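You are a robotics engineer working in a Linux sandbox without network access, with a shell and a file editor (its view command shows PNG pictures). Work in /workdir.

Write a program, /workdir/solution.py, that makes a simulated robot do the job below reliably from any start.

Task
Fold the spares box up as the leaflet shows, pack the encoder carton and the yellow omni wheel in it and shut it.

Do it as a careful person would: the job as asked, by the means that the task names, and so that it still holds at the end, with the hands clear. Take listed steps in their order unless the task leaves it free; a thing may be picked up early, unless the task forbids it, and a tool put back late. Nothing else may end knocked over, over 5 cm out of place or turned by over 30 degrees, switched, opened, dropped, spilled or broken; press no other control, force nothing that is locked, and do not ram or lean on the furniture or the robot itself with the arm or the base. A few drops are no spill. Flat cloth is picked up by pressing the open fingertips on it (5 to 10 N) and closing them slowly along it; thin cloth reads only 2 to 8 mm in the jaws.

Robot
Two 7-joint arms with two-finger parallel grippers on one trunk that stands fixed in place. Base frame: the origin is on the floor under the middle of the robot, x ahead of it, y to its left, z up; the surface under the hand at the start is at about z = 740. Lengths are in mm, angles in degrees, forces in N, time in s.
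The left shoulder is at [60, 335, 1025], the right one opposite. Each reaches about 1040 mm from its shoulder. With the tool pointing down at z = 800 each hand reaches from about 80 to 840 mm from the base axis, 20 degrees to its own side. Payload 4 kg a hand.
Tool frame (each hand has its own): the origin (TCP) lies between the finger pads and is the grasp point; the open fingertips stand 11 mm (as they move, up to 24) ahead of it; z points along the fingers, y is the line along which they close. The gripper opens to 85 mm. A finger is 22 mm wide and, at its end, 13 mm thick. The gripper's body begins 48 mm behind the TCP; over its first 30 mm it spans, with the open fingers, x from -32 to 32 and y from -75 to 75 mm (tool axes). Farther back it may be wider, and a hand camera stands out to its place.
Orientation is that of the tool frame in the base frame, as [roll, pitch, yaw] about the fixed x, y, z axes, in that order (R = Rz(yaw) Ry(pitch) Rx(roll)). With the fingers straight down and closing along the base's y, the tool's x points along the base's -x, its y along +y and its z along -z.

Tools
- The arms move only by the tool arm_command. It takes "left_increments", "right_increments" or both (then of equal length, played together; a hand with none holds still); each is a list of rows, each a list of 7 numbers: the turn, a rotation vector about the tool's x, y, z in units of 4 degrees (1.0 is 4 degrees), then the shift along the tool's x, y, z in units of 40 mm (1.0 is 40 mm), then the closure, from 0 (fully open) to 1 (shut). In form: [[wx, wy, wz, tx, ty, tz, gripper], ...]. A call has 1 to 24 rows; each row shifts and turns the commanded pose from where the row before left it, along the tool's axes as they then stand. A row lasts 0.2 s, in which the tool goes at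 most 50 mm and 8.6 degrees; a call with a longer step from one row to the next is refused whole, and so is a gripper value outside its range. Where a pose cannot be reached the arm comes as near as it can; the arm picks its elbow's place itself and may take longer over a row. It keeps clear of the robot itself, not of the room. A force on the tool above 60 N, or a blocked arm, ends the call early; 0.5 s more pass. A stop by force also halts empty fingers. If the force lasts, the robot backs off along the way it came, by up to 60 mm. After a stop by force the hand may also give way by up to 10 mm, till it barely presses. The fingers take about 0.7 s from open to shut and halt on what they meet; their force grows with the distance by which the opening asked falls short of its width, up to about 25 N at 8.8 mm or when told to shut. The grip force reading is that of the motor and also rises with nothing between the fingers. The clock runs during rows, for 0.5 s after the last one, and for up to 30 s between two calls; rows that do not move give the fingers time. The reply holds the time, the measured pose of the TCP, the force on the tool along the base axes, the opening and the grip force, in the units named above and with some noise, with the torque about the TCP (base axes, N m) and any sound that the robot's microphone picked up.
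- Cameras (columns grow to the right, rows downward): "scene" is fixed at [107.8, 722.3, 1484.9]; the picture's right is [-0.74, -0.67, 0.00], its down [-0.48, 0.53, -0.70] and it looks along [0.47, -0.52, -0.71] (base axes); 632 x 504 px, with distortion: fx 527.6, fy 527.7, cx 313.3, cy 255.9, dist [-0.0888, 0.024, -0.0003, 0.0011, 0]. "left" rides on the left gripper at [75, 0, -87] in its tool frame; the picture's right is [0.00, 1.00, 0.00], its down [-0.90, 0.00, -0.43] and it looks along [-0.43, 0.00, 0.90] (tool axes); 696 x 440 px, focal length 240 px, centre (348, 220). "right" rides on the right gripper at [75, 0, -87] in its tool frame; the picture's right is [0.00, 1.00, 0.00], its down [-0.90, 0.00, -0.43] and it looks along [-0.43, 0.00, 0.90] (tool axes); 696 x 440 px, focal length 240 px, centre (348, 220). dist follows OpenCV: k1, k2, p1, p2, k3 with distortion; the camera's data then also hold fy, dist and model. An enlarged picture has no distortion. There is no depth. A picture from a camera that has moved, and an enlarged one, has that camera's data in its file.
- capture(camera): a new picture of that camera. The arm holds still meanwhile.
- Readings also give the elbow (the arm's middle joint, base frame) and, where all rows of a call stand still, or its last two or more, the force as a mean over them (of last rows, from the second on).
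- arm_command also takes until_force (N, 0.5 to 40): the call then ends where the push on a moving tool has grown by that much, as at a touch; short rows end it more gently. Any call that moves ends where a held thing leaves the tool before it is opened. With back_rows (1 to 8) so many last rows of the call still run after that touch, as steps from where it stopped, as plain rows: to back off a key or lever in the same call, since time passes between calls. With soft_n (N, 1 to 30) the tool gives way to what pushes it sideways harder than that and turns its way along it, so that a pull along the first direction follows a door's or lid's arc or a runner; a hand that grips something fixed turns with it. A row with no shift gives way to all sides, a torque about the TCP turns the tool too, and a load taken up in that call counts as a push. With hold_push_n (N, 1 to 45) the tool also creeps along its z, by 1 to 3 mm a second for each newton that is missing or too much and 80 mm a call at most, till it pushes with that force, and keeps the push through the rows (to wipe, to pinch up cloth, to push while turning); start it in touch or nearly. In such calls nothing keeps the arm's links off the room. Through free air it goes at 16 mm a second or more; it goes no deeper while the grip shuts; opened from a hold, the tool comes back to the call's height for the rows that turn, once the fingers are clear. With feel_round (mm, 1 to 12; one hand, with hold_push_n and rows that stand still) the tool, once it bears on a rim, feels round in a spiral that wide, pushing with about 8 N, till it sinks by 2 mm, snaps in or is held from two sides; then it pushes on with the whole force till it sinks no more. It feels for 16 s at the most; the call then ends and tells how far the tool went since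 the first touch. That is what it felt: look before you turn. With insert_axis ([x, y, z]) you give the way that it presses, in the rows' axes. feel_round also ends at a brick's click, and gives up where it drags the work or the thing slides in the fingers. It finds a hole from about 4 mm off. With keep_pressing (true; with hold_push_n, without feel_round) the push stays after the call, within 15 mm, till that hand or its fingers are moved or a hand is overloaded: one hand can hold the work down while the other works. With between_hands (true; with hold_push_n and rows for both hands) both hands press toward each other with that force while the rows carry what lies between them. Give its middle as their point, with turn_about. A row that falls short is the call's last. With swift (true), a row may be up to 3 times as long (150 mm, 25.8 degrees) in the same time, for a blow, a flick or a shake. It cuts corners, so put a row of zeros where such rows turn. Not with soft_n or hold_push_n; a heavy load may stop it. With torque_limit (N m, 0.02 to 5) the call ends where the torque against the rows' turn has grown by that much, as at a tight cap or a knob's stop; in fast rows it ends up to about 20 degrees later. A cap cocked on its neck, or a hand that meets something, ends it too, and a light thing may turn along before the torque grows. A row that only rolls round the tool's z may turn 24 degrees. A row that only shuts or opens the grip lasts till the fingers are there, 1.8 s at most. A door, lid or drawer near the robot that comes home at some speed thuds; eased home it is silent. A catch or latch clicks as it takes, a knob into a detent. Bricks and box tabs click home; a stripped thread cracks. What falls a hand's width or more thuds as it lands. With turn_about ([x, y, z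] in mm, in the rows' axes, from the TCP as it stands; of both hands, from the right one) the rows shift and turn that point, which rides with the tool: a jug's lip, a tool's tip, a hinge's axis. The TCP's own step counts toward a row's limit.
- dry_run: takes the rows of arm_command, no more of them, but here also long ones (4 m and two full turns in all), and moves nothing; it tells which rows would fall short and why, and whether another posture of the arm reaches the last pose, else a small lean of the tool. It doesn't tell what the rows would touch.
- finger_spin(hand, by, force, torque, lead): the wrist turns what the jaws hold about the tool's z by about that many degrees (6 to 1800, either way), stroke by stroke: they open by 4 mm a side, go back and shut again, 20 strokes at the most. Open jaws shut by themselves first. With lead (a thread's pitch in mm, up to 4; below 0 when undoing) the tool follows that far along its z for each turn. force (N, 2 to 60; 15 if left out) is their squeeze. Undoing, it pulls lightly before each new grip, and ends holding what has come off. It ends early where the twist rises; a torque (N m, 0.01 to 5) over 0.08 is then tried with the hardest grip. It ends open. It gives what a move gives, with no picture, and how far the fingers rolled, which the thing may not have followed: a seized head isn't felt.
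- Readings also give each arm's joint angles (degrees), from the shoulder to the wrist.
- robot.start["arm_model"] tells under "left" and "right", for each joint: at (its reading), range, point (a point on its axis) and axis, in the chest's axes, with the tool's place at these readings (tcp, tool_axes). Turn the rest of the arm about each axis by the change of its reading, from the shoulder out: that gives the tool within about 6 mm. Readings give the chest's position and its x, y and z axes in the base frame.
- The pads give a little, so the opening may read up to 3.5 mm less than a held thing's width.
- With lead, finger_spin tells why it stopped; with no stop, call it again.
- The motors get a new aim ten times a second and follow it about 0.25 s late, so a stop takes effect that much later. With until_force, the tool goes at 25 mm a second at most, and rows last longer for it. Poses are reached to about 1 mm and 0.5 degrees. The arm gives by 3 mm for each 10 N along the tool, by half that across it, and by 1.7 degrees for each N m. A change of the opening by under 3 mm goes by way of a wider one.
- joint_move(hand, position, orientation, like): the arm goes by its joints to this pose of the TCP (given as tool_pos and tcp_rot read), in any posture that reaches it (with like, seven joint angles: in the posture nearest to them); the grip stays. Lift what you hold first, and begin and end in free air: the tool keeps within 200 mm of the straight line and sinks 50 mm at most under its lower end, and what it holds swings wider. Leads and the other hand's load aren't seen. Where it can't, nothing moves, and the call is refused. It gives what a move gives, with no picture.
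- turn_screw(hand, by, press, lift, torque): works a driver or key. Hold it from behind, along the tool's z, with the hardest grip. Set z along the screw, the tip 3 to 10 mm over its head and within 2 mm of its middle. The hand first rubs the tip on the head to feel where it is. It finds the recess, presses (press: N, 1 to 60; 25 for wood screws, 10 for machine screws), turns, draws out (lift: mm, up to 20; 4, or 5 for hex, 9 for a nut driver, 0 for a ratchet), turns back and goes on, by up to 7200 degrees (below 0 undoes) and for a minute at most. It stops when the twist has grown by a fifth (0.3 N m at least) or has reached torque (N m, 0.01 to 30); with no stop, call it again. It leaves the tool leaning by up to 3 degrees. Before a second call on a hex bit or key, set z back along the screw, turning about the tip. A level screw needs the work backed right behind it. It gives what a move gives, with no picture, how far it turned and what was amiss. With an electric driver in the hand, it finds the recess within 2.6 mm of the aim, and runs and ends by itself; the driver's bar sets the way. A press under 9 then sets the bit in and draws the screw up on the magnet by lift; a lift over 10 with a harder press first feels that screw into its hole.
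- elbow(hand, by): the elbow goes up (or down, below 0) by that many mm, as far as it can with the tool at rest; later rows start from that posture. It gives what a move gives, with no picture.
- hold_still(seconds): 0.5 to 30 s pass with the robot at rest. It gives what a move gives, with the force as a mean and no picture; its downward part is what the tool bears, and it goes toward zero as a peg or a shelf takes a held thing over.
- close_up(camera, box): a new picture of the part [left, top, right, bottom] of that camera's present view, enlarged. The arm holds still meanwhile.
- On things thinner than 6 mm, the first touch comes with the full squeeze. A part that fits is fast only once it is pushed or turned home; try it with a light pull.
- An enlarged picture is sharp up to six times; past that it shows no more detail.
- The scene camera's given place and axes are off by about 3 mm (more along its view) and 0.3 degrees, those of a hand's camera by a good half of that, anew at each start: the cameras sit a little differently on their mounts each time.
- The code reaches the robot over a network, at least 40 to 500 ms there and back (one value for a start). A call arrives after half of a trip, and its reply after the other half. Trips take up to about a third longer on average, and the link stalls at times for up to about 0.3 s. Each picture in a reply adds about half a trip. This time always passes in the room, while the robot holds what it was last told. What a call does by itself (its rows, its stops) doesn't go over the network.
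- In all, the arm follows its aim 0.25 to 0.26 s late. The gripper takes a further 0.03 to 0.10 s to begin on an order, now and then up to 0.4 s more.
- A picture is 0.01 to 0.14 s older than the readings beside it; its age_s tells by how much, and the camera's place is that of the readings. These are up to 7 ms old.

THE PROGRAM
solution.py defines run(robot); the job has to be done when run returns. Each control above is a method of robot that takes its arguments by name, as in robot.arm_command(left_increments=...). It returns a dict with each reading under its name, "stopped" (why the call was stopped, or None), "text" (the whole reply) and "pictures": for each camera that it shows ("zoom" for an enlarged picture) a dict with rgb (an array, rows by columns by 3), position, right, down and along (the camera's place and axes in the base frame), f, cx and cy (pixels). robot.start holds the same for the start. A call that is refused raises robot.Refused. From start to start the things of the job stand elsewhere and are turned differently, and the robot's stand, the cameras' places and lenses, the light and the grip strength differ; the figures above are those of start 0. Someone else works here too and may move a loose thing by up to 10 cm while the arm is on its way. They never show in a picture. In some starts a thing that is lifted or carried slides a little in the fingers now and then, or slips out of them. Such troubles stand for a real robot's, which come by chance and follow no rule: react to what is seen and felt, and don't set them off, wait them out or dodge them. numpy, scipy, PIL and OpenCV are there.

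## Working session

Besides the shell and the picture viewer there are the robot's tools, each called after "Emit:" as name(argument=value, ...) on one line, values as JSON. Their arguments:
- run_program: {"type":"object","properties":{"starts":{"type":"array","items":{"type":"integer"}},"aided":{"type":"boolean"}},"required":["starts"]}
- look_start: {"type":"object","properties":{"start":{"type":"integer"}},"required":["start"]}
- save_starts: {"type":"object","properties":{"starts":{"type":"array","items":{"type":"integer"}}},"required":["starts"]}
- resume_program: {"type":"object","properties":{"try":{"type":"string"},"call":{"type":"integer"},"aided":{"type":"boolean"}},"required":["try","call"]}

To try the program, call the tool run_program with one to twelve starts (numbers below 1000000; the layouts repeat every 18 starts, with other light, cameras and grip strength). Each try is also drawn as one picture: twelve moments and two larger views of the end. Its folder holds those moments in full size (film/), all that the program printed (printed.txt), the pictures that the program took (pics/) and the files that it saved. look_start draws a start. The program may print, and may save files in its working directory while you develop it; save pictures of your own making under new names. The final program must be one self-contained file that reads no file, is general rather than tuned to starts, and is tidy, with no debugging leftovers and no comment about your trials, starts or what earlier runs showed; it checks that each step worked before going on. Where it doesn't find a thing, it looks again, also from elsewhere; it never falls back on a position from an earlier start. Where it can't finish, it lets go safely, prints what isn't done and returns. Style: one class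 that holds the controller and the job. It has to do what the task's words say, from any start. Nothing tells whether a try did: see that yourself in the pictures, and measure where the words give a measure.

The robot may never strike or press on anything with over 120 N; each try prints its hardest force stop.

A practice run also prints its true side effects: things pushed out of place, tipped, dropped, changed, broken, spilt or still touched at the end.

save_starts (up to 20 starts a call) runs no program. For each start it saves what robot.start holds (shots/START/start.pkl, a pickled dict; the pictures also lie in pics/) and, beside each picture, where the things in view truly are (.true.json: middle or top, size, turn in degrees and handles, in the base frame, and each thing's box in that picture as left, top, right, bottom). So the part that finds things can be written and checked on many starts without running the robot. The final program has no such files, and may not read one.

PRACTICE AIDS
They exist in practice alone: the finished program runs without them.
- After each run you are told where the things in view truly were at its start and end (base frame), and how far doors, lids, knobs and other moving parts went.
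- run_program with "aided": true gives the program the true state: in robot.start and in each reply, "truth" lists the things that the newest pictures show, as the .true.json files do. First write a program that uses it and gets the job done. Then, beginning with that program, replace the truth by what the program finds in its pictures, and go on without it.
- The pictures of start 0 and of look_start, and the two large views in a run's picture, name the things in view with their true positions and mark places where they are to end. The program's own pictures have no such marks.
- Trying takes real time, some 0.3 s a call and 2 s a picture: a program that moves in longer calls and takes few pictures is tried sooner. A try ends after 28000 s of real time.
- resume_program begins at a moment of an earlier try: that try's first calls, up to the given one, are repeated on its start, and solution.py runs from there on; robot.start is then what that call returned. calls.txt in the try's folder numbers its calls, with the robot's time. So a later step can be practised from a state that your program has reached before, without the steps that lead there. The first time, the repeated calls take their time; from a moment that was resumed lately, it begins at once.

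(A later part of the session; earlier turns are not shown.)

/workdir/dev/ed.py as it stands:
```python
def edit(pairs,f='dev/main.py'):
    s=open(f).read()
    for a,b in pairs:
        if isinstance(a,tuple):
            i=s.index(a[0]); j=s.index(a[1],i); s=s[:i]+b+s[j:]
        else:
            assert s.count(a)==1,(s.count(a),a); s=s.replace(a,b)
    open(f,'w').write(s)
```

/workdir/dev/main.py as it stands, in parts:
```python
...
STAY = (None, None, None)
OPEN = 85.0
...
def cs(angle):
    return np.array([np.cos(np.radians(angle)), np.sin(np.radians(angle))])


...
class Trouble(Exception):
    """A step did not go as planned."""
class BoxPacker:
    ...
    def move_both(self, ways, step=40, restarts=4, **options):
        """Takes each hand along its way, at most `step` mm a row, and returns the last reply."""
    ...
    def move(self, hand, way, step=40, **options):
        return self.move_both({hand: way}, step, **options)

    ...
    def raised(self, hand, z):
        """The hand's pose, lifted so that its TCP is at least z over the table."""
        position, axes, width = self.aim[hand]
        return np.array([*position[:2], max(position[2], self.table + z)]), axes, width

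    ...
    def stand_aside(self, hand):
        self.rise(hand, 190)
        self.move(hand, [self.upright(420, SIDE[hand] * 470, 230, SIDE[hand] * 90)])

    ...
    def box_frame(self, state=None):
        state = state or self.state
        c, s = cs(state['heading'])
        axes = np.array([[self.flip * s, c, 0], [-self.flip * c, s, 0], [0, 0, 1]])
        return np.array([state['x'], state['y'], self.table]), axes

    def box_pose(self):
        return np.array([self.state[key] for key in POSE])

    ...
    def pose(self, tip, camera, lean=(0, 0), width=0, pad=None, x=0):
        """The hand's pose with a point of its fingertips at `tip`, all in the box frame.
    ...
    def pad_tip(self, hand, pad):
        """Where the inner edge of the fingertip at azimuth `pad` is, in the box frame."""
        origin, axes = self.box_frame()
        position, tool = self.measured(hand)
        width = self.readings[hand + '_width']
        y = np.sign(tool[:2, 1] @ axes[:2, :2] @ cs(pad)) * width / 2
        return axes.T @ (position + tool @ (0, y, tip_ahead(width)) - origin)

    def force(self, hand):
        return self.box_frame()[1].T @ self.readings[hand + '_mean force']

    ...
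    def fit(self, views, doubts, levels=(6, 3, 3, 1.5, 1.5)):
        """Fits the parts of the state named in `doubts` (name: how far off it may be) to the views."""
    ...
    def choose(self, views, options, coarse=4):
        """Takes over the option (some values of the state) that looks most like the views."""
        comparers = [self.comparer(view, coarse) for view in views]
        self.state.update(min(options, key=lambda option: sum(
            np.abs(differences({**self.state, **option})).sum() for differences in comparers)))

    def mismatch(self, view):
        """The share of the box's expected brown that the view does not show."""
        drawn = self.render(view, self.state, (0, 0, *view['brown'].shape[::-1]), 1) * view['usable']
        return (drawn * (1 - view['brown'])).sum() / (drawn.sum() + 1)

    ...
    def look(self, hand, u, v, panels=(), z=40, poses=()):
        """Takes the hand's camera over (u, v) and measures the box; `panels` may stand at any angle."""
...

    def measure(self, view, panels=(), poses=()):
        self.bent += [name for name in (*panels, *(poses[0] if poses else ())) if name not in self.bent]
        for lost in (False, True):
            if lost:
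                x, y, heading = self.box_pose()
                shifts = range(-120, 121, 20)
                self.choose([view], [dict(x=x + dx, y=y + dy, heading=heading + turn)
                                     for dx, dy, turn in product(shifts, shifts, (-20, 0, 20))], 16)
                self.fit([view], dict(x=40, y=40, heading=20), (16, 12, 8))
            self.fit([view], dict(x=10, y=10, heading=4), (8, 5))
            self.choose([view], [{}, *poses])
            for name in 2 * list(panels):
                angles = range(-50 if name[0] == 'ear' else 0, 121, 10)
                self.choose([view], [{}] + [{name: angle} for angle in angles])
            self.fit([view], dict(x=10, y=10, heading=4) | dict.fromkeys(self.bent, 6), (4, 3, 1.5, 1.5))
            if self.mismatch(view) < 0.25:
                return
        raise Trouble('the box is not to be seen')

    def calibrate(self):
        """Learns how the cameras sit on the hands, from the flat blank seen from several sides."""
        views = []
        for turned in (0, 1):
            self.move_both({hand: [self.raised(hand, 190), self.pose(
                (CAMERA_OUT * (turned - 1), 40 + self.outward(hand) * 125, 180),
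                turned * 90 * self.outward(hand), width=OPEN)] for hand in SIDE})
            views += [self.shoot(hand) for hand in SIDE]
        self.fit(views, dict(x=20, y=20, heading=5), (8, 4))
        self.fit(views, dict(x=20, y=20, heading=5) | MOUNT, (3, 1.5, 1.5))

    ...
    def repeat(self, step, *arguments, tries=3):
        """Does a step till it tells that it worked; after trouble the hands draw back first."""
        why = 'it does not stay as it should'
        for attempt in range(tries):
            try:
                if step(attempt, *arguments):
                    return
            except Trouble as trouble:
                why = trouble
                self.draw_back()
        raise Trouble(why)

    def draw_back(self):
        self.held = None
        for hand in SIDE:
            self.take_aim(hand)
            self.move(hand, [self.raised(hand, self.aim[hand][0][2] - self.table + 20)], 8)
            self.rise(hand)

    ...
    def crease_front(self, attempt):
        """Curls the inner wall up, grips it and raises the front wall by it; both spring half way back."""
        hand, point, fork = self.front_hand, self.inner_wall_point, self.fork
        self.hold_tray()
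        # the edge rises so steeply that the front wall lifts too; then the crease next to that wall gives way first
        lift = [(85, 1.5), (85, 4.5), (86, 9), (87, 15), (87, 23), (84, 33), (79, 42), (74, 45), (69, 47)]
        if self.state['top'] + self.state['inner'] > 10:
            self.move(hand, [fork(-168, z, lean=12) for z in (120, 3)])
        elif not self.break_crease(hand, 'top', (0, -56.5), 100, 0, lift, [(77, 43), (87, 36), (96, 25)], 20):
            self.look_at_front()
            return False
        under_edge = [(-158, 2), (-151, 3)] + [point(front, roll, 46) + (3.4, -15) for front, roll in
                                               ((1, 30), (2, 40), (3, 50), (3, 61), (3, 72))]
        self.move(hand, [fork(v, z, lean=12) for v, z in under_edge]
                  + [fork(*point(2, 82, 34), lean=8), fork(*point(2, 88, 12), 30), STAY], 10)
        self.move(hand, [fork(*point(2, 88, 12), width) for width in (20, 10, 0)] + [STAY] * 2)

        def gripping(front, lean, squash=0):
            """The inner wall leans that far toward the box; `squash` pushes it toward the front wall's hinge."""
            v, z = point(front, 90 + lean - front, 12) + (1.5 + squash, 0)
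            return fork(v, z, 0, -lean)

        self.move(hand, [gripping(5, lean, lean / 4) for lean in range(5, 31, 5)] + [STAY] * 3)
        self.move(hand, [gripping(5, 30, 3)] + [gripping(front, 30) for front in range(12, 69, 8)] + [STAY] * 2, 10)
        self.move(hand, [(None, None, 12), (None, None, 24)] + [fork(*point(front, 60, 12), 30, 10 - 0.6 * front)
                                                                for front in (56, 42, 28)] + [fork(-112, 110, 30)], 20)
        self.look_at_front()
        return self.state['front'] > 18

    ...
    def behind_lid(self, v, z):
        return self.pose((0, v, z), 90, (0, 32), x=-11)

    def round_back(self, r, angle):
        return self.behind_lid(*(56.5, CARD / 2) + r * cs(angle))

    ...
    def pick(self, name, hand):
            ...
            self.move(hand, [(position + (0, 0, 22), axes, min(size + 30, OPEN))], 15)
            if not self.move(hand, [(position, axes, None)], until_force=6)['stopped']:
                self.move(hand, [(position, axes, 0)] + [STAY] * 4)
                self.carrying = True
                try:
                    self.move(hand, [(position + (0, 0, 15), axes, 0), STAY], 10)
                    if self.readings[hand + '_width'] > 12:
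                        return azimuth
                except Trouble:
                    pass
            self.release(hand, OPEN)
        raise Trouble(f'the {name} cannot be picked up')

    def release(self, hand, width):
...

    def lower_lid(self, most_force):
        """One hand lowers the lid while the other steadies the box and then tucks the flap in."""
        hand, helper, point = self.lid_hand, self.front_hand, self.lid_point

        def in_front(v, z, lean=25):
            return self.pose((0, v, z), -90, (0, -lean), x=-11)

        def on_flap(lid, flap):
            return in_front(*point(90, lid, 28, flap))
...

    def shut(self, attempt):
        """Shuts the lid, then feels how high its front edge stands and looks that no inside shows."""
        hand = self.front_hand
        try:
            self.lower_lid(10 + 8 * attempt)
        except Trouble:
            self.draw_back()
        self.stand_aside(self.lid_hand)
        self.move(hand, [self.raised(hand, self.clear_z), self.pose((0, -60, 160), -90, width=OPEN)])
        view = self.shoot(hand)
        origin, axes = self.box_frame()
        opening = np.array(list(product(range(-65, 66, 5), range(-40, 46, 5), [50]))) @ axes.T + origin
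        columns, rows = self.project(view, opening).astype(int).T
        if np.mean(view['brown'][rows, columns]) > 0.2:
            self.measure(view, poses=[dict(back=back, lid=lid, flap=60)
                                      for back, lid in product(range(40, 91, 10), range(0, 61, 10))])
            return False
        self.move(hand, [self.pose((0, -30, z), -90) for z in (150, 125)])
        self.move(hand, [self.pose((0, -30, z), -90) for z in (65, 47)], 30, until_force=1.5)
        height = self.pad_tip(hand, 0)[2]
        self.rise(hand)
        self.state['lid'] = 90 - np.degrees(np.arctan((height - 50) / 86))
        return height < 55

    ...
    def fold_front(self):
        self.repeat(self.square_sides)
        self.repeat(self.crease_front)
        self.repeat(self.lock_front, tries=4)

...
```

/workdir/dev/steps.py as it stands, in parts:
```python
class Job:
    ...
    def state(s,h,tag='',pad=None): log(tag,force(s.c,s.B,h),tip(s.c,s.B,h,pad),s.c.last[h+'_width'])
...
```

```bash
cd /workdir && for s in 11 15 17 16 21; do echo "#### $s"; awk '/== step 3/{f=1} f' runs/059_start$s/log.txt | cut -c1-150 | grep -v "^ *!!.*left the tool" | head -42; done
```

```text
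#### 11
== step 3 fold_front from call 117
124 259s look 0.02 [497.2  -2.4 269.6] err [ 0.2 -1.4 -0.4]
   126 break_crease F [-0.  1. -0.] w 85.1 tip [  0.6 -79.6  13. ] box [-0.2 -1.4] front=0 top=0 inner=-0
   128 break_crease F [-0.  0. -0.] w 85.1 tip [ -1.4 -39.3  53. ] box [0.8 0.6] front=-0 top=11 inner=-0
130 271s look 0.04 [497.9  -3.6 269.7] err [-0.1 -0.6 -0.3] front=-0/-0 top=5/11 inner=9
RETRY crease_front () 1
   132 crease_front F [ 0. -0.  1.] w 44.3 tip [  -1.  -126.5   13.9] box [ 0.8 -0.4] front=-0 top=11 inner=-0
   134 crease_front F [ 0. -2.  1.] w 30.6 tip [  0.1 -78.7  21.8] box [ 0.8 -0.4] front=7 top=67 inner=12
   136 crease_front F [ 0.  3. -0.] w 3.3 tip [  -0.2 -103.3   21.8] box [ 0.8 -0.4] front=8 top=70 inner=12
   138 crease_front F [-2. -7.  1.] w 2.9 tip [  0.4 -95.   23.7] box [ 0.8 -0.4] front=13 top=100 inner=8
   140 crease_front F [ 1. -2. -3.] w 2.9 tip [  0.8 -64.1  61.1] box [ 0.8 -0.4] front=69 top=48 inner=1
   142 crease_front F [ 1. -0.  0.] w 30.0 tip [ -0.3 -81.7 110.2] box [ 0.8 -0.4] front=33 top=52 inner=3
144 293s look 0.03 [498.8  -4.6 269.7] err [ 0.8 -2.6 -0.3] front=29/33 top=32 inner=27/3
   146 close_front F [-0. -0. -1.] w 38.7 tip [  0.8 -89.1  65.5] box [ 0.8 -0.4] front=40 top=63 inner=4
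   148 close_front F [ 1. -2.  1.] w 38.7 tip [  0.5 -33.9  66.2] box [ 0.8 -0.4] front=84 top=61 inner=4
   150 close_front F [ 0. -1.  3.] w 38.7 tip [  0.3 -21.3  41.2] box [ 0.8 -0.4] front=88 top=96 inner=9
   152 close_front F [0. 1. 4.] w 38.7 tip [  0.6 -20.8  25. ] box [ 0.8 -0.4] front=89 top=98 inner=30
   154 close_front F [1. 1. 3.] w 35.5 tip [  0.3 -23.7   7.6] box [ 1.8 -0.4] front=89 top=98 inner=47
   156 close_front F [ 1.  5. -5.] w 18.8 tip [ -0.4 -40.1  13.6] box [ 1.8 -1.4] front=89 top=80 inner=88
   158 close_front F [ 1.  1. -6.] w 10.6 tip [ -0.4 -48.5  13.2] box [ 1.8 -1.4] front=90 top=70 inner=109
   !! 159 315.9 ['heard: click, click']
   160 close_front F [-7. -7. 23.] w 9.5 tip [  1.2 -50.1   1.7] box [ 1.8 -1.4] front=90 top=82 inner=99
   162 close_front F [-0. -1. -0.] w 29.8 tip [  0.2 -39.7  78. ] box [ 1.8 -1.4] front=89 top=82 inner=98
164 320s look 0.03 [498.9  -1.7 269.5] err [-0.1 -0.7 -0.5]
cpu 43.582638023
#### 15
== step 3 fold_front from call 93
101 230s look 0.02 [474.8 -41.7 267.6] err [ 0.8 -1.7  0.6]
   103 break_crease F [ 0. -0.  0.] w 84.8 tip [  0.1 -81.5  12.1] box [-0.9 -1.7] front=0 top=0 inner=-0
   105 break_crease F [-0.  0.  0.] w 84.8 tip [  0.1 -41.   52.4] box [-0.8 -0.7] front=-0 top=11 inner=-2
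107 242s look 0.02 [475.1 -42.4 267.8] err [ 1.1 -1.4 -0.2] front=0/-0 top=5/11 inner=5
RETRY crease_front () 1
   109 break_crease F [-1. -0. -0.] w 84.8 tip [ -0.3 -80.8  10.8] box [-0.8 -0.7] front=-0 top=11 inner=-2
   111 break_crease F [-1. -4.  1.] w 85.0 tip [ -0.3 -43.6  54.4] box [-0.8 -0.7] front=14 top=36 inner=12
   113 break_crease F [ 0. -0. -0.] w 84.7 tip [ -0.9 -82.2  18.6] box [-0.8 -0.7] front=0 top=15 inner=1
114 255s look 0.02 [475.7 -43.6 267.8] err [ 1.7 -2.6 -0.2] top=3/15 inner=9/1
   116 break_crease F [-0.  0.  0.] w 44.6 tip [   0.  -121.2   12.4] box [-1.8 -2.6] front=0 top=15 inner=1
   118 crease_front F [ 0. -2.  2.] w 30.0 tip [  0.9 -79.5  21. ] box [-1.8 -2.6] front=7 top=71 inner=10
   120 crease_front F [2. 1. 0.] w 2.7 tip [  -0.3 -105.6   20.9] box [-1.8 -2.6] front=7 top=73 inner=9
   122 crease_front F [-1. -8.  2.] w 2.7 tip [ -0.2 -97.6  22.6] box [-1.8 -2.6] front=12 top=103 inner=6
   124 crease_front F [ 2. -2. -2.] w 2.7 tip [ -0.  -66.8  61. ] box [-1.8 -2.6] front=68 top=50 inner=-0
   126 crease_front F [0. 0. 0.] w 30.5 tip [  0.1 -82.  111.2] box [-1.8 -2.6] front=33 top=54 inner=2
128 278s look 0.02 [475.4 -43.4 267.9] err [ 1.4 -2.4 -0.1] front=30/33 top=31 inner=29/2
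   130 close_front F [ 2. -0. -0.] w 38.4 tip [  0.3 -89.   66.1] box [-1.8 -2.6] front=40 top=67 inner=3
   132 close_front F [ 0. -2.  1.] w 40.8 tip [  0.1 -32.1  67.7] box [-1.8 -2.6] front=88 top=59 inner=2
   134 close_front F [-0. -2.  3.] w 37.5 tip [ -0.1 -22.8  42.1] box [-1.8 -2.6] front=91 top=94 inner=8
   136 close_front F [-0. -2.  6.] w 38.4 tip [  1.5 -22.3  25.7] box [-1.8 -2.6] front=91 top=98 inner=27
   138 close_front F [ 0.  0. -1.] w 35.6 tip [  1.2 -24.8  18.4] box [-1.8 -2.6] front=90 top=98 inner=40
   141 close_front F [ 1. -2.  5.] w 35.6 tip [  2.2 -25.5   9.1] box [-1.8 -2.6] front=90 top=98 inner=46
   143 close_front F [ 4.  2. -4.] w 18.4 tip [  1.5 -42.3  13.6] box [-1.9 -3.6] front=89 top=80 inner=87
   145 close_front F [ 3. -2. -3.] w 10.7 tip [  1.3 -50.6  12.7] box [-1.9 -3.6] front=90 top=71 inner=109
   !! 146 304.6 ['heard: click, click']
   147 close_front F [ -5. -10.  24.] w 9.3 tip [  2.7 -51.8   1.7] box [-1.9 -3.6] front=90 top=83 inner=98
   149 close_front F [ 0. -1. -1.] w 29.4 tip [  1.4 -39.3  78.2] box [-1.9 -3.6] front=89 top=83 inner=96
151 310s look 0.03 [476.  -40.7 268. ] err [ 2.  -0.7  0. ]
cpu 43.784319498
#### 17
== step 3 fold_front from call 93
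102 251s look 0.02 [463.4   1.9  89.8] err [-0.6  1.9 -0.2]
   104 break_crease F [ 0.  0. -1.] w 84.7 tip [  0.8 -80.9  12.6] box [ 0.6 -1.9] front=0 top=1 inner=-0
   106 break_crease F [ 0.  0. -0.] w 84.7 tip [ -0.3 -41.7  53.2] box [0.6 0.1] front=0 top=10 inner=-1
108 264s look 0.02 [463.5   2.8  89.5] err [-0.5  1.8 -0.5] front=0/0 top=2/10 inner=8
RETRY crease_front () 1
   110 crease_front F [-1.  0. -0.] w 44.5 tip [  -0.7 -123.7   11.9] box [ 0.6 -0.9] front=0 top=10 inner=-1
   112 crease_front F [ 1. -2.  1.] w 30.5 tip [  0.5 -79.8  22. ] box [ 0.6 -0.9] front=8 top=66 inner=11
   114 crease_front F [0. 4. 0.] w 3.0 tip [   0.1 -104.2   21.5] box [ 1.6 -0.9] front=8 top=68 inner=12
   116 crease_front F [ 1. -7.  1.] w 2.8 tip [  0.4 -96.5  23.2] box [ 1.6 -0.9] front=13 top=100 inner=8
   118 crease_front F [ 0. -3. -2.] w 3.3 tip [  0.7 -66.1  61.2] box [ 1.6 -0.9] front=67 top=50 inner=1
   120 crease_front F [-1. -0.  0.] w 30.7 tip [ -0.5 -81.3 110.8] box [ 1.6 -1.9] front=32 top=53 inner=2
122 289s look 0.02 [464.3   3.5  89.5] err [-0.7  3.5 -0.5] front=28/32 top=32 inner=28/2
   124 close_front F [ 1. -1. -0.] w 37.9 tip [  0.7 -88.   66.2] box [ 1.6 -1.9] front=39 top=66 inner=4
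   126 close_front F [-1. -3.  0.] w 38.6 tip [  0.8 -35.4  65.6] box [ 1.6 -1.9] front=83 top=64 inner=3
   128 close_front F [-1. -1.  3.] w 38.1 tip [ -0.4 -22.2  40.8] box [ 1.6 -1.9] front=90 top=96 inner=8
   130 close_front F [1. 0. 4.] w 38.1 tip [  0.4 -21.5  23.8] box [ 1.6 -1.9] front=90 top=98 inner=30
   132 close_front F [1. 2. 1.] w 36.8 tip [ -0.3 -23.7   5.1] box [ 1.6 -1.9] front=89 top=97 inner=45
   134 close_front F [ 0.  4. -5.] w 17.2 tip [ -0.1 -42.5  12. ] box [ 1.6 -1.9] front=89 top=76 inner=93
   136 close_front F [-1.  0. -5.] w 10.6 tip [  0.2 -49.3  11.6] box [ 1.6 -1.9] front=90 top=70 inner=109
   !! 137 314.7 ['heard: click, click']
   138 close_front F [-8. -8. 23.] w 9.3 tip [  1.5 -50.8   1.3] box [ 2.6 -1.9] front=90 top=81 inner=100
   140 close_front F [ 0. -1. -1.] w 29.8 tip [  0.7 -39.2  80.7] box [ 2.6 -1.9] front=90 top=81 inner=98
142 320s look 0.03 [465.6   0.8  89.9] err [-0.4  0.8 -0.1]
cpu 41.206954172
#### 16
== step 3 fold_front from call 92
99 222s look 0.02 [497.2  24.4  91.1] err [0.2 0.4 0.1]
   101 break_crease F [-1. -0.  0.] w 85.1 tip [ -0.1 -81.4  13.7] box [-0.2 -0.4] front=0 top=0 inner=0
   103 break_crease F [-1. -5.  2.] w 85.6 tip [  1.8 -43.8  54.1] box [-0.2  0.6] front=6 top=42 inner=15
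   105 break_crease F [-0.  0. -0.] w 85.2 tip [  0.8 -82.3  18.2] box [-0.2  0.6] front=0 top=18 inner=2
106 234s look 0.02 [497.9  25.7  91.1] err [0.9 0.7 0.1]
   108 break_crease F [-1.  1.  1.] w 45.3 tip [   1.2 -121.2   13. ] box [ 0.1 -0.7] front=0 top=18 inner=2
   110 crease_front F [-0. -2.  2.] w 30.3 tip [  0.8 -78.5  21.8] box [ 0.1 -0.7] front=3 top=74 inner=11
   112 crease_front F [2. 2. 1.] w 3.1 tip [   0.8 -104.6   20.9] box [ 0.1 -1.7] front=3 top=75 inner=11
   114 crease_front F [ 2. -7.  2.] w 3.1 tip [  0.4 -95.4  22.5] box [-0.9 -1.7] front=8 top=104 inner=8
   116 crease_front F [ 2. -2. -2.] w 3.3 tip [  0.5 -67.4  61. ] box [-0.9 -1.7] front=65 top=52 inner=2
   118 crease_front F [-0. -1.  0.] w 29.9 tip [ -0.1 -81.2 110.5] box [-0.9 -1.7] front=29 top=54 inner=3
120 255s look 0.02 [497.9  26.5  90.7] err [-0.1  2.5 -0.3] front=26/29 top=32 inner=28/3
   122 close_front F [ 0. -1.  0.] w 38.4 tip [  1.2 -87.2  65.6] box [ 0.1 -1.7] front=38 top=69 inner=4
   124 close_front F [-1. -3.  0.] w 38.9 tip [  0.3 -34.7  67.1] box [ 0.1 -1.7] front=84 top=60 inner=3
   126 close_front F [-1. -0.  2.] w 38.9 tip [ -0.7 -21.9  41.3] box [ 0.1 -1.7] front=89 top=95 inner=9
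   128 close_front F [-1. -0.  5.] w 38.9 tip [  0.4 -21.6  24.4] box [ 0.1 -1.7] front=90 top=98 inner=31
   130 close_front F [0. 1. 3.] w 35.3 tip [  0.8 -24.9   7. ] box [ 0.1 -1.7] front=90 top=98 inner=47
   132 close_front F [ 3.  2. -4.] w 16.3 tip [  0.2 -43.1  12.8] box [ 0.1 -1.7] front=89 top=74 inner=97
   134 close_front F [ 2.  1. -6.] w 10.4 tip [  0.  -49.4  11.1] box [ 0.1 -2.7] front=90 top=70 inner=110
   !! 135 276.7 ['heard: click, click']
   136 close_front F [ -9. -10.  22.] w 9.7 tip [  1.6 -50.6   2. ] box [ 0.1 -1.7] front=90 top=81 inner=99
   138 close_front F [-0.  0.  0.] w 30.6 tip [ -0.1 -38.9  78. ] box [ 0.1 -1.7] front=89 top=81 inner=98
140 280s look 0.03 [498.6  22.5  90.9] err [ 0.6 -1.5 -0.1]
cpu 43.139200923
#### 21
== step 3 fold_front from call 94
103 244s look 0.02 [447.   92.5 268.9] err [-0.  -1.5 -0.1]
   105 break_crease F [-0. -0.  0.] w 85.3 tip [ -1.  -80.3  11.5] box [-0.  -1.5] front=0 top=1 inner=-0
   107 break_crease F [-1. -5.  3.] w 85.6 tip [ -1.9 -44.1  54. ] box [0.  0.5] front=6 top=41 inner=15
   109 break_crease F [-0. -0.  1.] w 85.4 tip [ -1.3 -80.9  18.8] box [0.  0.5] front=0 top=18 inner=2
110 258s look 0.02 [447.7  90.4 269.7] err [ 0.7 -1.6 -0.3]
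   112 break_crease F [-0.  1.  0.] w 45.3 tip [  -1.2 -119.7   12.9] box [ 0.3 -1.6] front=0 top=18 inner=2
   114 crease_front F [-0. -3.  1.] w 30.5 tip [ -0.3 -80.8  21. ] box [ 0.3 -1.6] front=6 top=69 inner=11
   116 crease_front F [-0.  3.  0.] w 2.7 tip [  -0.5 -105.6   20.4] box [ 0.2 -2.6] front=6 top=71 inner=12
   118 crease_front F [ 1. -7.  1.] w 3.1 tip [ -0.4 -97.2  23.2] box [ 0.2 -2.6] front=12 top=101 inner=7
   120 crease_front F [ 3. -2. -3.] w 3.1 tip [ -0.7 -66.9  61.3] box [ 0.2 -2.6] front=68 top=48 inner=2
   122 crease_front F [ 0.  1. -0.] w 29.9 tip [ -1.6 -82.1 110.7] box [ 0.2 -2.6] front=33 top=54 inner=3
124 283s look 0.02 [447.6  90.5 269.8] err [-0.4 -2.5 -0.2] front=29/33 top=33 inner=29/3
   126 close_front F [ 0. -0. -0.] w 38.5 tip [  0.2 -89.9  65.8] box [ 0.2 -2.6] front=40 top=65 inner=4
   128 close_front F [ 1. -2. -2.] w 35.8 tip [ -0.7 -36.5  63.8] box [ 0.2 -2.6] front=84 top=63 inner=4
   130 close_front F [ 1. -0.  2.] w 38.7 tip [ -0.2 -23.4  41.3] box [ 0.2 -2.6] front=90 top=96 inner=9
   132 close_front F [0. 1. 4.] w 38.7 tip [ -0.7 -23.4  23.2] box [ 0.2 -3.6] front=90 top=98 inner=32
   134 close_front F [ 0.  2. -0.] w 41.5 tip [ -0.9 -23.1   5.2] box [ 0.2 -3.6] front=89 top=72 inner=76
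   136 close_front F [-2.  1. -5.] w 27.8 tip [  1.3 -40.2  14.3] box [ 1.2 -3.6] front=89 top=73 inner=99
   139 close_front F [ 3. -2.  0.] w 14.3 tip [  0.1 -47.5  13.5] box [ 1.2 -3.6] front=89 top=73 inner=99
   141 close_front F [ 4. -2.  0.] w 9.3 tip [ -0.  -52.4  13.7] box [ 1.2 -3.6] front=90 top=70 inner=110
   !! 142 313.9 ['heard: click, click']
   143 close_front F [-3. -7. 30.] w 9.3 tip [  0.7 -52.5   1.8] box [ 1.2 -3.6] front=90 top=84 inner=96
   145 close_front F [ 1. -1.  0.] w 30.2 tip [  0.8 -39.9  78.9] box [ 1.2 -3.6] front=89 top=84 inner=95
147 320s look 0.03 [449.   94.2 269.5] err [ 0.   0.2 -0.5]
cpu 38.954795859
```

```bash
cd /workdir && for d in runs/054_start* runs/057_start*; do echo "## $d"; grep -E "^[0-9]+ (encoder carton|omni wheel)" $d/log.txt | cut -c1-130 | head -12; done 2>&1 | head -120; cat dev/sum.py
```

```text
## runs/054_start0
13 omni wheel [ 500.4 -100.4   44.3   45.7] ([499.0, -100.0, 748.0], -42.0) [111.7 334.9]
24 omni wheel [ 620.6 -186.2  179.9   42.1] ([620.0, -187.0, 748.0], -42.0) [ 44.  466.3]
24 omni wheel [ 620.6 -186.2  179.9   42.1] ([620.0, -187.0, 748.0], -42.0) [ 44.  466.3]
## runs/054_start1
13 omni wheel [ 351.7 -251.1   51.    45.9] ([349.0, -251.0, 748.0], 79.0) [-111.  -180.3]
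24 omni wheel [ 372.6 -328.8  179.9   40.2] ([371.0, -330.0, 748.0], 78.0) [ -58.8 -241.6]
24 omni wheel [ 372.6 -328.8  179.9   40.2] ([371.0, -330.0, 748.0], 78.0) [ -58.8 -241.6]
199 encoder carton [377.5 254.   76.8  39.1] ([378.0, 253.0, 749.0], 77.0) [-138.1  309.8]
201 encoder carton [377.9 254.4  77.   39.6] ([378.0, 253.0, 749.0], 77.0) [-137.8  310.2]
213 encoder carton [527.1 -62.9  87.6  39. ] ([527.0, -64.0, 752.0], 87.0) [20.3 -1.2]
219 encoder carton [552.9 -64.4  88.   38.8] ([553.0, -66.0, 752.0], 88.0) [50.7 -0.6]
222 omni wheel [ 371.6 -329.8   60.9   45.8] ([371.0, -330.0, 748.0], 78.0) [-120.8 -272.5]
233 omni wheel [483.  -58.6 171.9  49.5] ([483.0, -60.0, 751.0], 62.0) [-20.2   3.3]
## runs/054_start2
13 encoder carton [450.3 152.9   5.   40.4] ([452.0, 152.0, 749.0], -175.0) [-291.4  153. ]
24 encoder carton [364.6 326.1   5.1  39.3] ([366.0, 324.0, 749.0], -175.0) [-484.2  140.4]
24 encoder carton [364.6 326.1   5.1  39.3] ([366.0, 324.0, 749.0], -175.0) [-484.2  140.4]
208 encoder carton [365.7 323.9   4.8  39.8] ([366.0, 324.0, 749.0], -175.0) [-121.1  336.5]
217 encoder carton [361.2 278.8   3.9  34.3] ([376.0, 287.0, 749.0], -167.0) [-125.5  288.6]
220 encoder carton [375.6 286.9  12.7  39.9] ([376.0, 287.0, 749.0], -167.0) [-111.2  296.9]
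222 encoder carton [375.6 287.3  12.5  39.6] ([376.0, 287.0, 749.0], -167.0) [-111.2  297.4]
234 encoder carton [507.4 -13.   88.4  39.3] ([508.0, -12.0, 752.0], -92.0) [22.2  0.2]
240 encoder carton [534.1 -15.   89.1  38.9] ([534.0, -14.0, 752.0], -91.0) [52.2 -1. ]
244 omni wheel [ 579.7 -319.9  148.6   46.6] ([580.0, -318.0, 748.0], 140.0) [ 105.  -304.7]
255 omni wheel [458.6  -8.5   3.1  48.9] ([459.0, -8.0, 751.0], 139.0) [-23.    5.2]
## runs/054_start3
181 encoder carton [463.4 373.4  13.3  39.9] ([464.0, 374.0, 749.0], -167.0) [   3.3 -283.5]
192 encoder carton [474.2  89.4  87.2  39.4] ([474.0, 89.0, 752.0], -93.0) [21.1 -0. ]
198 encoder carton [499.   88.5  87.9  39.1] ([499.0, 88.0, 752.0], -92.0) [49.6 -0.5]
202 omni wheel [ 336.1 -240.8  131.4   46.5] ([336.0, -240.0, 748.0], 156.0) [-100.  335.]
214 omni wheel [428.1  91.1 177.6  49.6] ([429.0, 91.0, 751.0], 154.0) [-21.2   1.1]
## runs/054_start4
13 omni wheel [ 439.8 -162.4   47.6   44.8] ([442.0, -159.0, 748.0], 131.0) [  28.2 -240.8]
24 omni wheel [ 407.6 -268.1   62.2   42.5] ([409.0, -267.0, 748.0], 131.0) [  46.3 -349.8]
24 omni wheel [ 407.6 -268.1   62.2   42.5] ([409.0, -267.0, 748.0], 131.0) [  46.3 -349.8]
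194 encoder carton [386.8 326.1 167.3  40.3] ([387.0, 325.0, 749.0], 167.0) [-94.6 304. ]
206 encoder carton [512.8  27.   91.1  39.3] ([513.0, 26.0, 752.0], -89.0) [20.3  3.2]
212 encoder carton [540.   28.6  91.2  38.8] ([540.0, 28.0, 752.0], -89.0) [50.9  2.9]
216 omni wheel [ 409.2 -267.5   45.9   46. ] ([409.0, -267.0, 748.0], 131.0) [ -85.7 -290.6]
227 omni wheel [467.3  28.4  44.8  48.3] ([468.0, 28.0, 751.0], 133.0) [-22.2   5.2]
## runs/054_start5
13 encoder carton [457.5 270.3 130.7  38.9] ([457.0, 270.0, 749.0], -50.0) [-172.2  238. ]
24 encoder carton [389.9 360.9 131.1  38.2] ([391.0, 359.0, 749.0], -49.0) [-279.9  272.5]
24 encoder carton [389.9 360.9 131.1  38.2] ([391.0, 359.0, 749.0], -49.0) [-279.9  272.5]
27 omni wheel [ 367.5 -187.3    8.3   45.2] ([368.0, -185.0, 748.0], 44.0) [  19.8 -187.1]
38 omni wheel [ 372.7 -264.6   64.    40.9] ([373.0, -264.0, 748.0], 44.0) [  68.8 -247.1]
38 omni wheel [ 372.7 -264.6   64.    40.9] ([373.0, -264.0, 748.0], 44.0) [  68.8 -247.1]
216 encoder carton [391.2 359.8 131.3  39.6] ([391.0, 359.0, 749.0], -49.0) [-85.1 356.2]
228 encoder carton [509.6   6.4  91.   38.4] ([509.0, 6.0, 752.0], 91.0) [21.3 -0.4]
234 encoder carton [537.1   7.   91.9  38.2] ([536.0, 7.0, 752.0], 92.0) [49.8  0. ]
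238 omni wheel [ 373.5 -265.     0.3   45.3] ([373.0, -264.0, 748.0], 44.0) [-122.4 -266.7]
249 omni wheel [468.    6.2   1.7  47.8] ([466.0, 7.0, 751.0], 45.0) [-19.4   1.5]
## runs/057_start10
## runs/057_start11
13 encoder carton [491.4 128.5 128.3  41.4] ([490.0, 129.0, 749.0], 128.0) [ 185.1 -244.2]
24 encoder carton [490.7 277.6 128.3  40.2] ([490.0, 278.0, 749.0], 129.0) [ 209.8 -391.3]
24 encoder carton [490.7 277.6 128.3  40.2] ([490.0, 278.0, 749.0], 129.0) [ 209.8 -391.3]
220 encoder carton [490.9 278.2 128.5  40.3] ([490.0, 278.0, 749.0], 129.0) [ -17.3 -283.7]
231 encoder carton [529.4  -5.5  88.9  39.5] ([529.0, -6.0, 752.0], 89.0) [21.8 -0.8]
237 encoder carton [554.   -7.3  89.1  39.1] ([553.0, -8.0, 752.0], 89.0) [49.1  0.1]
241 omni wheel [ 428.2 -454.7   65.5   46. ] ([428.0, -453.0, 748.0], -144.0) [-69.4 449.4]
253 omni wheel [485.4  -7.5   5.2  47.9] ([485.0, -7.0, 751.0], -174.0) [-18.9   2.5]
## runs/057_start12
180 encoder carton [376.9 287.   89.8  39.7] ([376.0, 287.0, 749.0], 90.0) [-96.2 312.7]
192 encoder carton [494.2 -25.   89.1  38.9] ([493.0, -24.0, 752.0], 89.0) [22.1  2.4]
198 encoder carton [523.1 -26.2  88.4  38.7] ([522.0, -26.0, 752.0], 88.0) [50.7  3. ]
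202 omni wheel [ 383.5 -318.1   87.5   45.9] ([382.0, -317.0, 748.0], 135.0) [ -81.4 -292.3]
213 omni wheel [450.  -21.9   4.1  49.6] ([450.0, -21.0, 751.0], 89.0) [-22.4   4.1]
## runs/057_start13
195 encoder carton [305.1 183.3  69.7  40. ] ([304.0, 183.0, 749.0], -110.0) [-213.   130.8]
206 encoder carton [532.9  34.5  84.9  39.6] ([532.0, 34.0, 752.0], -95.0) [19.8 -0.3]
212 encoder carton [561.   31.6  85.   39.2] ([560.0, 31.0, 752.0], -95.0) [50.5 -1.5]
216 omni wheel [ 310.6 -203.8  166.7   46. ] ([310.0, -202.0, 748.0], -61.0) [-178.4 -257.8]
227 omni wheel [489.9  42.5   3.9  48.8] ([489.0, 43.0, 751.0], -65.0) [-22.    4.9]
## runs/057_start14
13 encoder carton [551.9 131.4  69.1  39.5] ([552.0, 135.0, 749.0], 69.0) [271.6  40.6]
24 encoder carton [633.7 290.7  69.2  38.3] ([632.0, 292.0, 749.0], 69.0) [445.3  84.2]
24 encoder carton [633.7 290.7  69.2  38.3] ([632.0, 292.0, 749.0], 69.0) [445.3  84.2]
210 encoder carton [632.3 290.9  68.6  39.3] ([632.0, 292.0, 749.0], 69.0) [148.9 310. ]
222 encoder carton [507.2 -14.3  89.6  38.7] ([507.0, -14.0, 752.0], 90.0) [21.7  1.5]
228 encoder carton [534.9 -14.   89.5  38.4] ([534.0, -14.0, 752.0], 90.0) [49.8  2.3]
232 omni wheel [ 343.2 -321.5   34.    46.5] ([342.0, -320.0, 748.0], -135.0) [-141.4 -305.5]
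243 omni wheel [465.5 -12.9  43.2  48.8] ([464.0, -12.0, 751.0], -136.0) [-19.9   5.1]
## runs/057_start7
13 omni wheel [441.9 -60.7  37.1  46.2] ([442.0, -59.0, 748.0], -113.0) [-218.3  113. ]
24 omni wheel [ 525.4 -308.8  133.7   41.9] ([525.0, -308.0, 748.0], -113.0) [-377.9  -94.4]
24 omni wheel [ 525.4 -308.8  133.7   41.9] ([525.0, -308.0, 748.0], -113.0) [-377.9  -94.4]
220 encoder carton [481.6 331.2 101.5  39.9] ([481.0, 332.0, 749.0], -78.0) [-19.6 352.4]
232 encoder carton [506.6 -21.9  86.7  38.8] ([506.0, -21.0, 752.0], -93.0) [23.1  1. ]
238 encoder carton [531.3 -22.5  87.   38.5] ([531.0, -22.0, 752.0], -93.0) [50.9  1.5]
242 omni wheel [ 524.8 -310.6   38.3   46.1] ([525.0, -308.0, 748.0], -113.0) [  61.5 -286.5]
253 omni wheel [458.6 -14.5   2.   48.5] ([460.0, -13.0, 751.0], -116.0) [-20.6   5.6]
## runs/057_start8
13 encoder carton [375.3  85.4  59.4  39.5] ([376.0, 83.0, 749.0], -121.0) [-155.  -195.5]
15 encoder carton [374.8  85.1  58.8  39.2] ([376.0, 83.0, 749.0], -121.0) [-154.5 -195.9]
26 encoder carton [416.8 272.   58.8  38.8] ([419.0, 270.0, 749.0], -120.0) [-345.7 -208.2]
26 encoder carton [416.8 272.   58.8  38.8] ([419.0, 270.0, 749.0], -120.0) [-345.7 -208.2]
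229 encoder carton [418.4 270.3  59.9  39.8] ([419.0, 270.0, 749.0], -120.0) [ -84.5 -281.5]
240 encoder carton [527.9 -12.5  90.2  38.6] ([528.0, -13.0, 752.0], -90.0) [21.8  0.4]
246 encoder carton [554.1 -13.9  89.8  39.2] ([554.0, -15.0, 752.0], -90.0) [50.4  2. ]
250 omni wheel [ 490.7 -353.9   48.2   46.5] ([491.0, -352.0, 748.0], -141.0) [-11.5 342.3]
262 omni wheel [482.3 -10.8  42.8  49.5] ([482.0, -11.0, 751.0], -141.0) [-21.7  -1.7]
## runs/057_start9
13 omni wheel [ 355.1 -186.1  140.3   44.8] ([354.0, -183.0, 748.0], 53.0) [-232.   -93.9]
24 omni wheel [ 376.7 -272.   117.3   40.7] ([376.0, -270.0, 748.0], 54.0) [-275.7 -170.9]
24 omni wheel [ 376.7 -272.   117.3   40.7] ([376.0, -270.0, 748.0], 54.0) [-275.7 -170.9]
204 encoder carton [578.5 261.4 116.4  40.4] ([577.0, 261.0, 749.0], 116.0) [ 94.5 284.7]
215 encoder carton [507.7 -18.9  89.5  39. ] ([506.0, -19.0, 752.0], 90.0) [23.8  1.4]
221 encoder carton [533.  -20.2  89.2  39. ] ([531.0, -20.0, 752.0], 89.0) [51.5  0.4]
225 omni wheel [ 376.3 -272.7  148.7   46. ] ([376.0, -270.0, 748.0], 54.0) [-100.4 -254.9]
236 omni wheel [461.4 -17.6  81.4  49.1] ([460.0, -16.0, 751.0], 53.0) [-19.    3.3]
import sys,glob,re,os
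# sum.py runno : one short paragraph per start
n=sys.argv[1] if len(sys.argv)>1 else sorted(os.listdir('runs'))[-1][:3]
for d in sorted(glob.glob(f'runs/{n}_*'),key=lambda d:int(d.split('start')[1])):
    if not os.path.exists(d+'/log.txt'): print('##',d,'no log'); continue
    L=open(d+'/log.txt').read().split('\n'); out=[]
    for l in L:
        if l.startswith(('RETRY','TROUBLE')) or ' shut ' in l: out.append('\n    '+l[:130]+'\n   ')
        elif l.startswith('   !!'):
            m=re.match(r"   !! (\d+) \S+ ..(.*)",l); t=m.group(2)
            if 'as much as was asked' not in t and 'click' not in t: out.append(f'[{m.group(1)} {t[:70]}]')
        elif ' cal ' in l: out.append('cal '+l.split(' cal ')[1].split(' err')[0].replace('  ',' ')+' '+l.split()[1])
        elif ' look ' in l:
            a=re.findall(r'(\S+=\S+)',l); e=re.search(r'err \[(.*?)\]',l)
            out+=[x for x in a if not (x[0]=='E' and '=-' in x)]
            if e and max(abs(float(x)) for x in e.group(1).split())>3: out.append(f'ERR@{l.split()[0]}[{e.group(1)}]')
        elif re.match(r'\d+ (encoder|omni)',l):
            m=re.search(r'\[([^\[]*)\]$',l)
            if not m: out.append(l.split()[1][0]+'=None')
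            elif max(abs(float(x)) for x in m.group(1).split())<70: out.append(l.split()[1][0]+'('+','.join(m.group(1).split())+')')
    print('##',d[5:],open(d+'/printed.txt').read().strip().split('\n')[-1][:70]); print('   ',' '.join(out))
```

```bash
cd /workdir && cp dev/main.py dev/main_059.py && cat > /tmp/e.py <<'EOF'
import sys; sys.path.insert(0,'dev')
from ed import edit
edit([
(("    def lower_lid(self, most_force):", "    def shut(self, attempt):"),
'''    def in_front(self, v, z, lean=25):
        return self.pose((0, v, z), -90, (0, -lean), x=-11)

    def shifted(self, pose, v, z, wider=0):
        return pose[0] + self.box_frame()[1] @ (0, v, z), pose[1], min(pose[2] + wider, OPEN)

    def steadying(self):
        """The way of the front hand to the front wall, where it keeps the box from sliding."""
        return [self.in_front(-70, 46, 38), self.in_front(-58.5, 44, 38)]

    def lower_lid(self, most_force):
        """One hand lowers the lid while the other steadies the box and then tucks the flap in."""
        hand, helper, point, in_front = self.lid_hand, self.front_hand, self.lid_point, self.in_front

        def on_flap(lid, flap):
            return in_front(*point(90, lid, 28, flap))

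        def on_lid(lid, camera=90):
            return self.pose((0, *point(90, lid, 80) + 11 * abs(cs(lid + 32)[0]) * cs(lid) - (2, 0)), camera, (0, 32))

        def spreading(width, lean, r):
            return self.pose((0, *point(90, 58, r)), 0, (0, lean), width, -90)

        def spanning(lid, z=38):
            """One finger on the lid and the other behind the back wall."""
            span = (58.3, z) - point(90, lid, 72)
            return self.pose((0, 58.3, z), 0, (0, np.degrees(np.arctan2(-span[1], span[0]))), np.hypot(*span), 90)

        def together(way, helper_way):
            self.move_both({hand: way + [STAY] * 2, helper: helper_way + [STAY] * 2}, 20)
            if np.linalg.norm(self.force(hand)) > most_force:
                raise Trouble('the lid meets something')

        self.move_both({hand: [self.raised(hand, self.clear_z), self.behind_lid(220, 160)],
                        helper: [self.raised(helper, self.clear_z), in_front(-80, 120, 38)]})
        if self.state['lid'] < 20:
            self.move_both({hand: [self.round_back(175, 30), self.round_back(135, 30)], helper: self.steadying()}, 30)
            together([self.round_back(135, angle) for angle in (42, 55, 65, 75, 85, 92)], [])
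            together([on_lid(lid) for lid in (12, 25, 35, 45, 52, 58)], [])
            together([on_lid(58, camera=0)] + [spreading(width, 29, 76) for width in (10, 25, 40, 55, 70, OPEN)]
                     + [spreading(OPEN, 36, 72), spanning(58)], [])
        else:
            self.move_both({hand: [self.shifted(spanning(58), 120, z) for z in (100, 0)], helper: self.steadying()})
            together([spanning(58)], [])
        if self.state['lid'] < 72:
            together([], [in_front(-85, 50, 38), in_front(-92, 95, 30), in_front(-75, 112), in_front(-50, 112)])
            together([], [on_flap(58, 50), on_flap(58, 60), on_flap(59, 70)])
            together([spanning(lid) for lid in (59, 61, 62, 63)],
                     [on_flap(60, 81), on_flap(61, 92), on_flap(62, 105), on_flap(63, 120)])
            together([spanning(lid) for lid in (66, 70, 74)],
                     [in_front(-36, 62), in_front(-38, 58), in_front(-40, 56.5)])
            together([spanning(78, 36), spanning(85, 33)], [in_front(-48, 58), in_front(-65, 62)])
        together([spanning(85, 33), spanning(90, 31)] + [STAY] * 8, [])
        self.move(hand, [self.shifted(self.aim[hand], v, z, 6) for v, z in ((4, 15), (30, 110))], 10)

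    def ease_lid_back(self):
        """Lets the lid spring open again while the front hand keeps the box from being pushed away by it."""
        hand, helper = self.lid_hand, self.front_hand
        if self.pad_tip(helper, 0)[2] > 55:
            self.move(helper, [self.shifted(self.aim[helper], -45, 0), *self.steadying()], 15)
        self.move(hand, [self.shifted(self.aim[hand], 150, 15)], 15)

'''),
('''        except Trouble:
            self.draw_back()
        self.stand_aside(self.lid_hand)
''','''        except Trouble:
            self.ease_lid_back()
        self.move(hand, [self.in_front(-100, 130)], 20)
        self.stand_aside(self.lid_hand)
'''),
(("    def measure(self, view, panels=(), poses=()):", "    def calibrate(self):"),
'''    def measure(self, view, panels=(), poses=()):
        """Fits the box to a view, from its last place or else from anywhere near it."""
        self.bent += [name for name in (*panels, *(poses[0] if poses else ())) if name not in self.bent]
        before = dict(self.state)
        for lost in (False, True):
            self.choose([view], [{}, *poses])
            if lost:
                x, y, heading = self.box_pose()
                shifts = range(-120, 121, 20)
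                self.choose([view], [dict(x=x + dx, y=y + dy, heading=heading + turn)
                                     for dx, dy, turn in product(shifts, shifts, (-20, 0, 20))], 16)
                self.fit([view], dict(x=40, y=40, heading=20), (16, 12, 8))
            self.fit([view], dict(x=10, y=10, heading=4), (8, 5))
            self.choose([view], [{}, *poses])
            for name in 2 * list(panels):
                angles = range(-50 if name[0] == 'ear' else 0, 121, 10)
                self.choose([view], [{}] + [{name: angle} for angle in angles])
            self.fit([view], dict(x=10, y=10, heading=4) | dict.fromkeys(self.bent, 6), (4, 3, 1.5, 1.5))
            if self.mismatch(view) < 0.25:
                return
            self.state = dict(before)
        raise Trouble('the box is not to be seen')

'''),
('''                why = trouble
                self.draw_back()
''','''                why = trouble
                self.draw_back()
                self.look(self.front_hand, 0, -60, z=60)
'''),
("(85, 1.5), (85, 4.5), (86, 9), (87, 15), (87, 23), (84, 33), (79, 42), (74, 45), (69, 47)","(85, 1.5), (85, 4.5), (86, 9), (86, 15), (85, 23), (82, 32), (77, 41), (73, 45), (69, 47)"),
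("self.repeat(self.crease_front)","self.repeat(self.crease_front, tries=4)"),
])
EOF
python3 /tmp/e.py && cat > dev/mm.py <<'EOF'
# distribution of symmetric mismatch over stored looks
import sys,glob,pickle,json,re,os
sys.path.insert(0,'dev')
exec(open('dev/main.py').read())
from PIL import Image
def load(d,n):
    st=pickle.load(open(f'{d}/state{n:03d}.pkl','rb'))
    return st
for d in sys.argv[1:]:
    print(d, sorted(os.listdir(d+'/pics'))[:12])
    break
EOF
python3 dev/mm.py runs/054_start1; ls dev; grep -n "look\|shut\|TROUBLE\|RETRY" runs/054_start1/log.txt | tail -14 | cut -c1-200
```

```text
runs/054_start1 ['000_left.json', '000_left.png', '000_right.json', '000_right.png', '000_scene.json', '000_scene.png', '008_left.json', '008_left.png', '009_right.json', '009_right.png', '012_left.json', '012_left.png']
build.py
e1.py
e10.py
e11.py
e2.py
e3.py
e4.py
e5.py
e6.py
e7.py
e8.py
e9.py
ed.py
hook.py
lib.py
logs.sh
main.py
main_059.py
mm.py
mont.py
rect.py
show.sh
steps.py
sum.py
x1.py
x_crease.py
37:182 449s look 0.02 [503.1 -61.2  88. ] err [2.1 1.8 1. ] flap=46/45
39:195 482s look 0.02 [501.7 -61.6  87.4] err [1.7 1.4 0.4] back=35/36 lid=2/1
43:213 516s look 0.03 [506.8 -60.9  88. ] err [0.8 3.1 1. ]
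45:219 528s look 0.03 [502.3 -62.   87.9] err [0.3 2.  0.9]
49:233 557s look 0.04 [503.  -62.8  87.6] err [1.  1.2 0.6]
51:== step 8 shut_box from call 233
52:245 583s look 0.03 [ 500.6 -101.1   87.9] err [ 2.6 46.9 -0.1] W-=96/83 flap=67/41 back=58/48 lid=16/19
53:245 shut False 16 {'back': 47.8, 'lid': 19.4, 'flap': 41.2}
54:RETRY shut () 1
55:262 628s look 0.02 [ 495.  -123.8   87. ] err [  3.  204.2  -2. ] W+=109/92 W-=107/83 flap=41/45 back=73/32 lid=53/17
56:262 shut False 53 {'back': 31.5, 'lid': 16.6, 'flap': 45.4}
57:RETRY shut () 2
58:277 662s look 0.02 [ 494.4 -149.6   86.5] err [  4.4 204.4  -2.5] W+=111/92 W-=109/83 flap=43/45 back=73/32 lid=53/17
59:277 shut False 53 {'back': 31.5, 'lid': 16.7, 'flap': 45.4}
```

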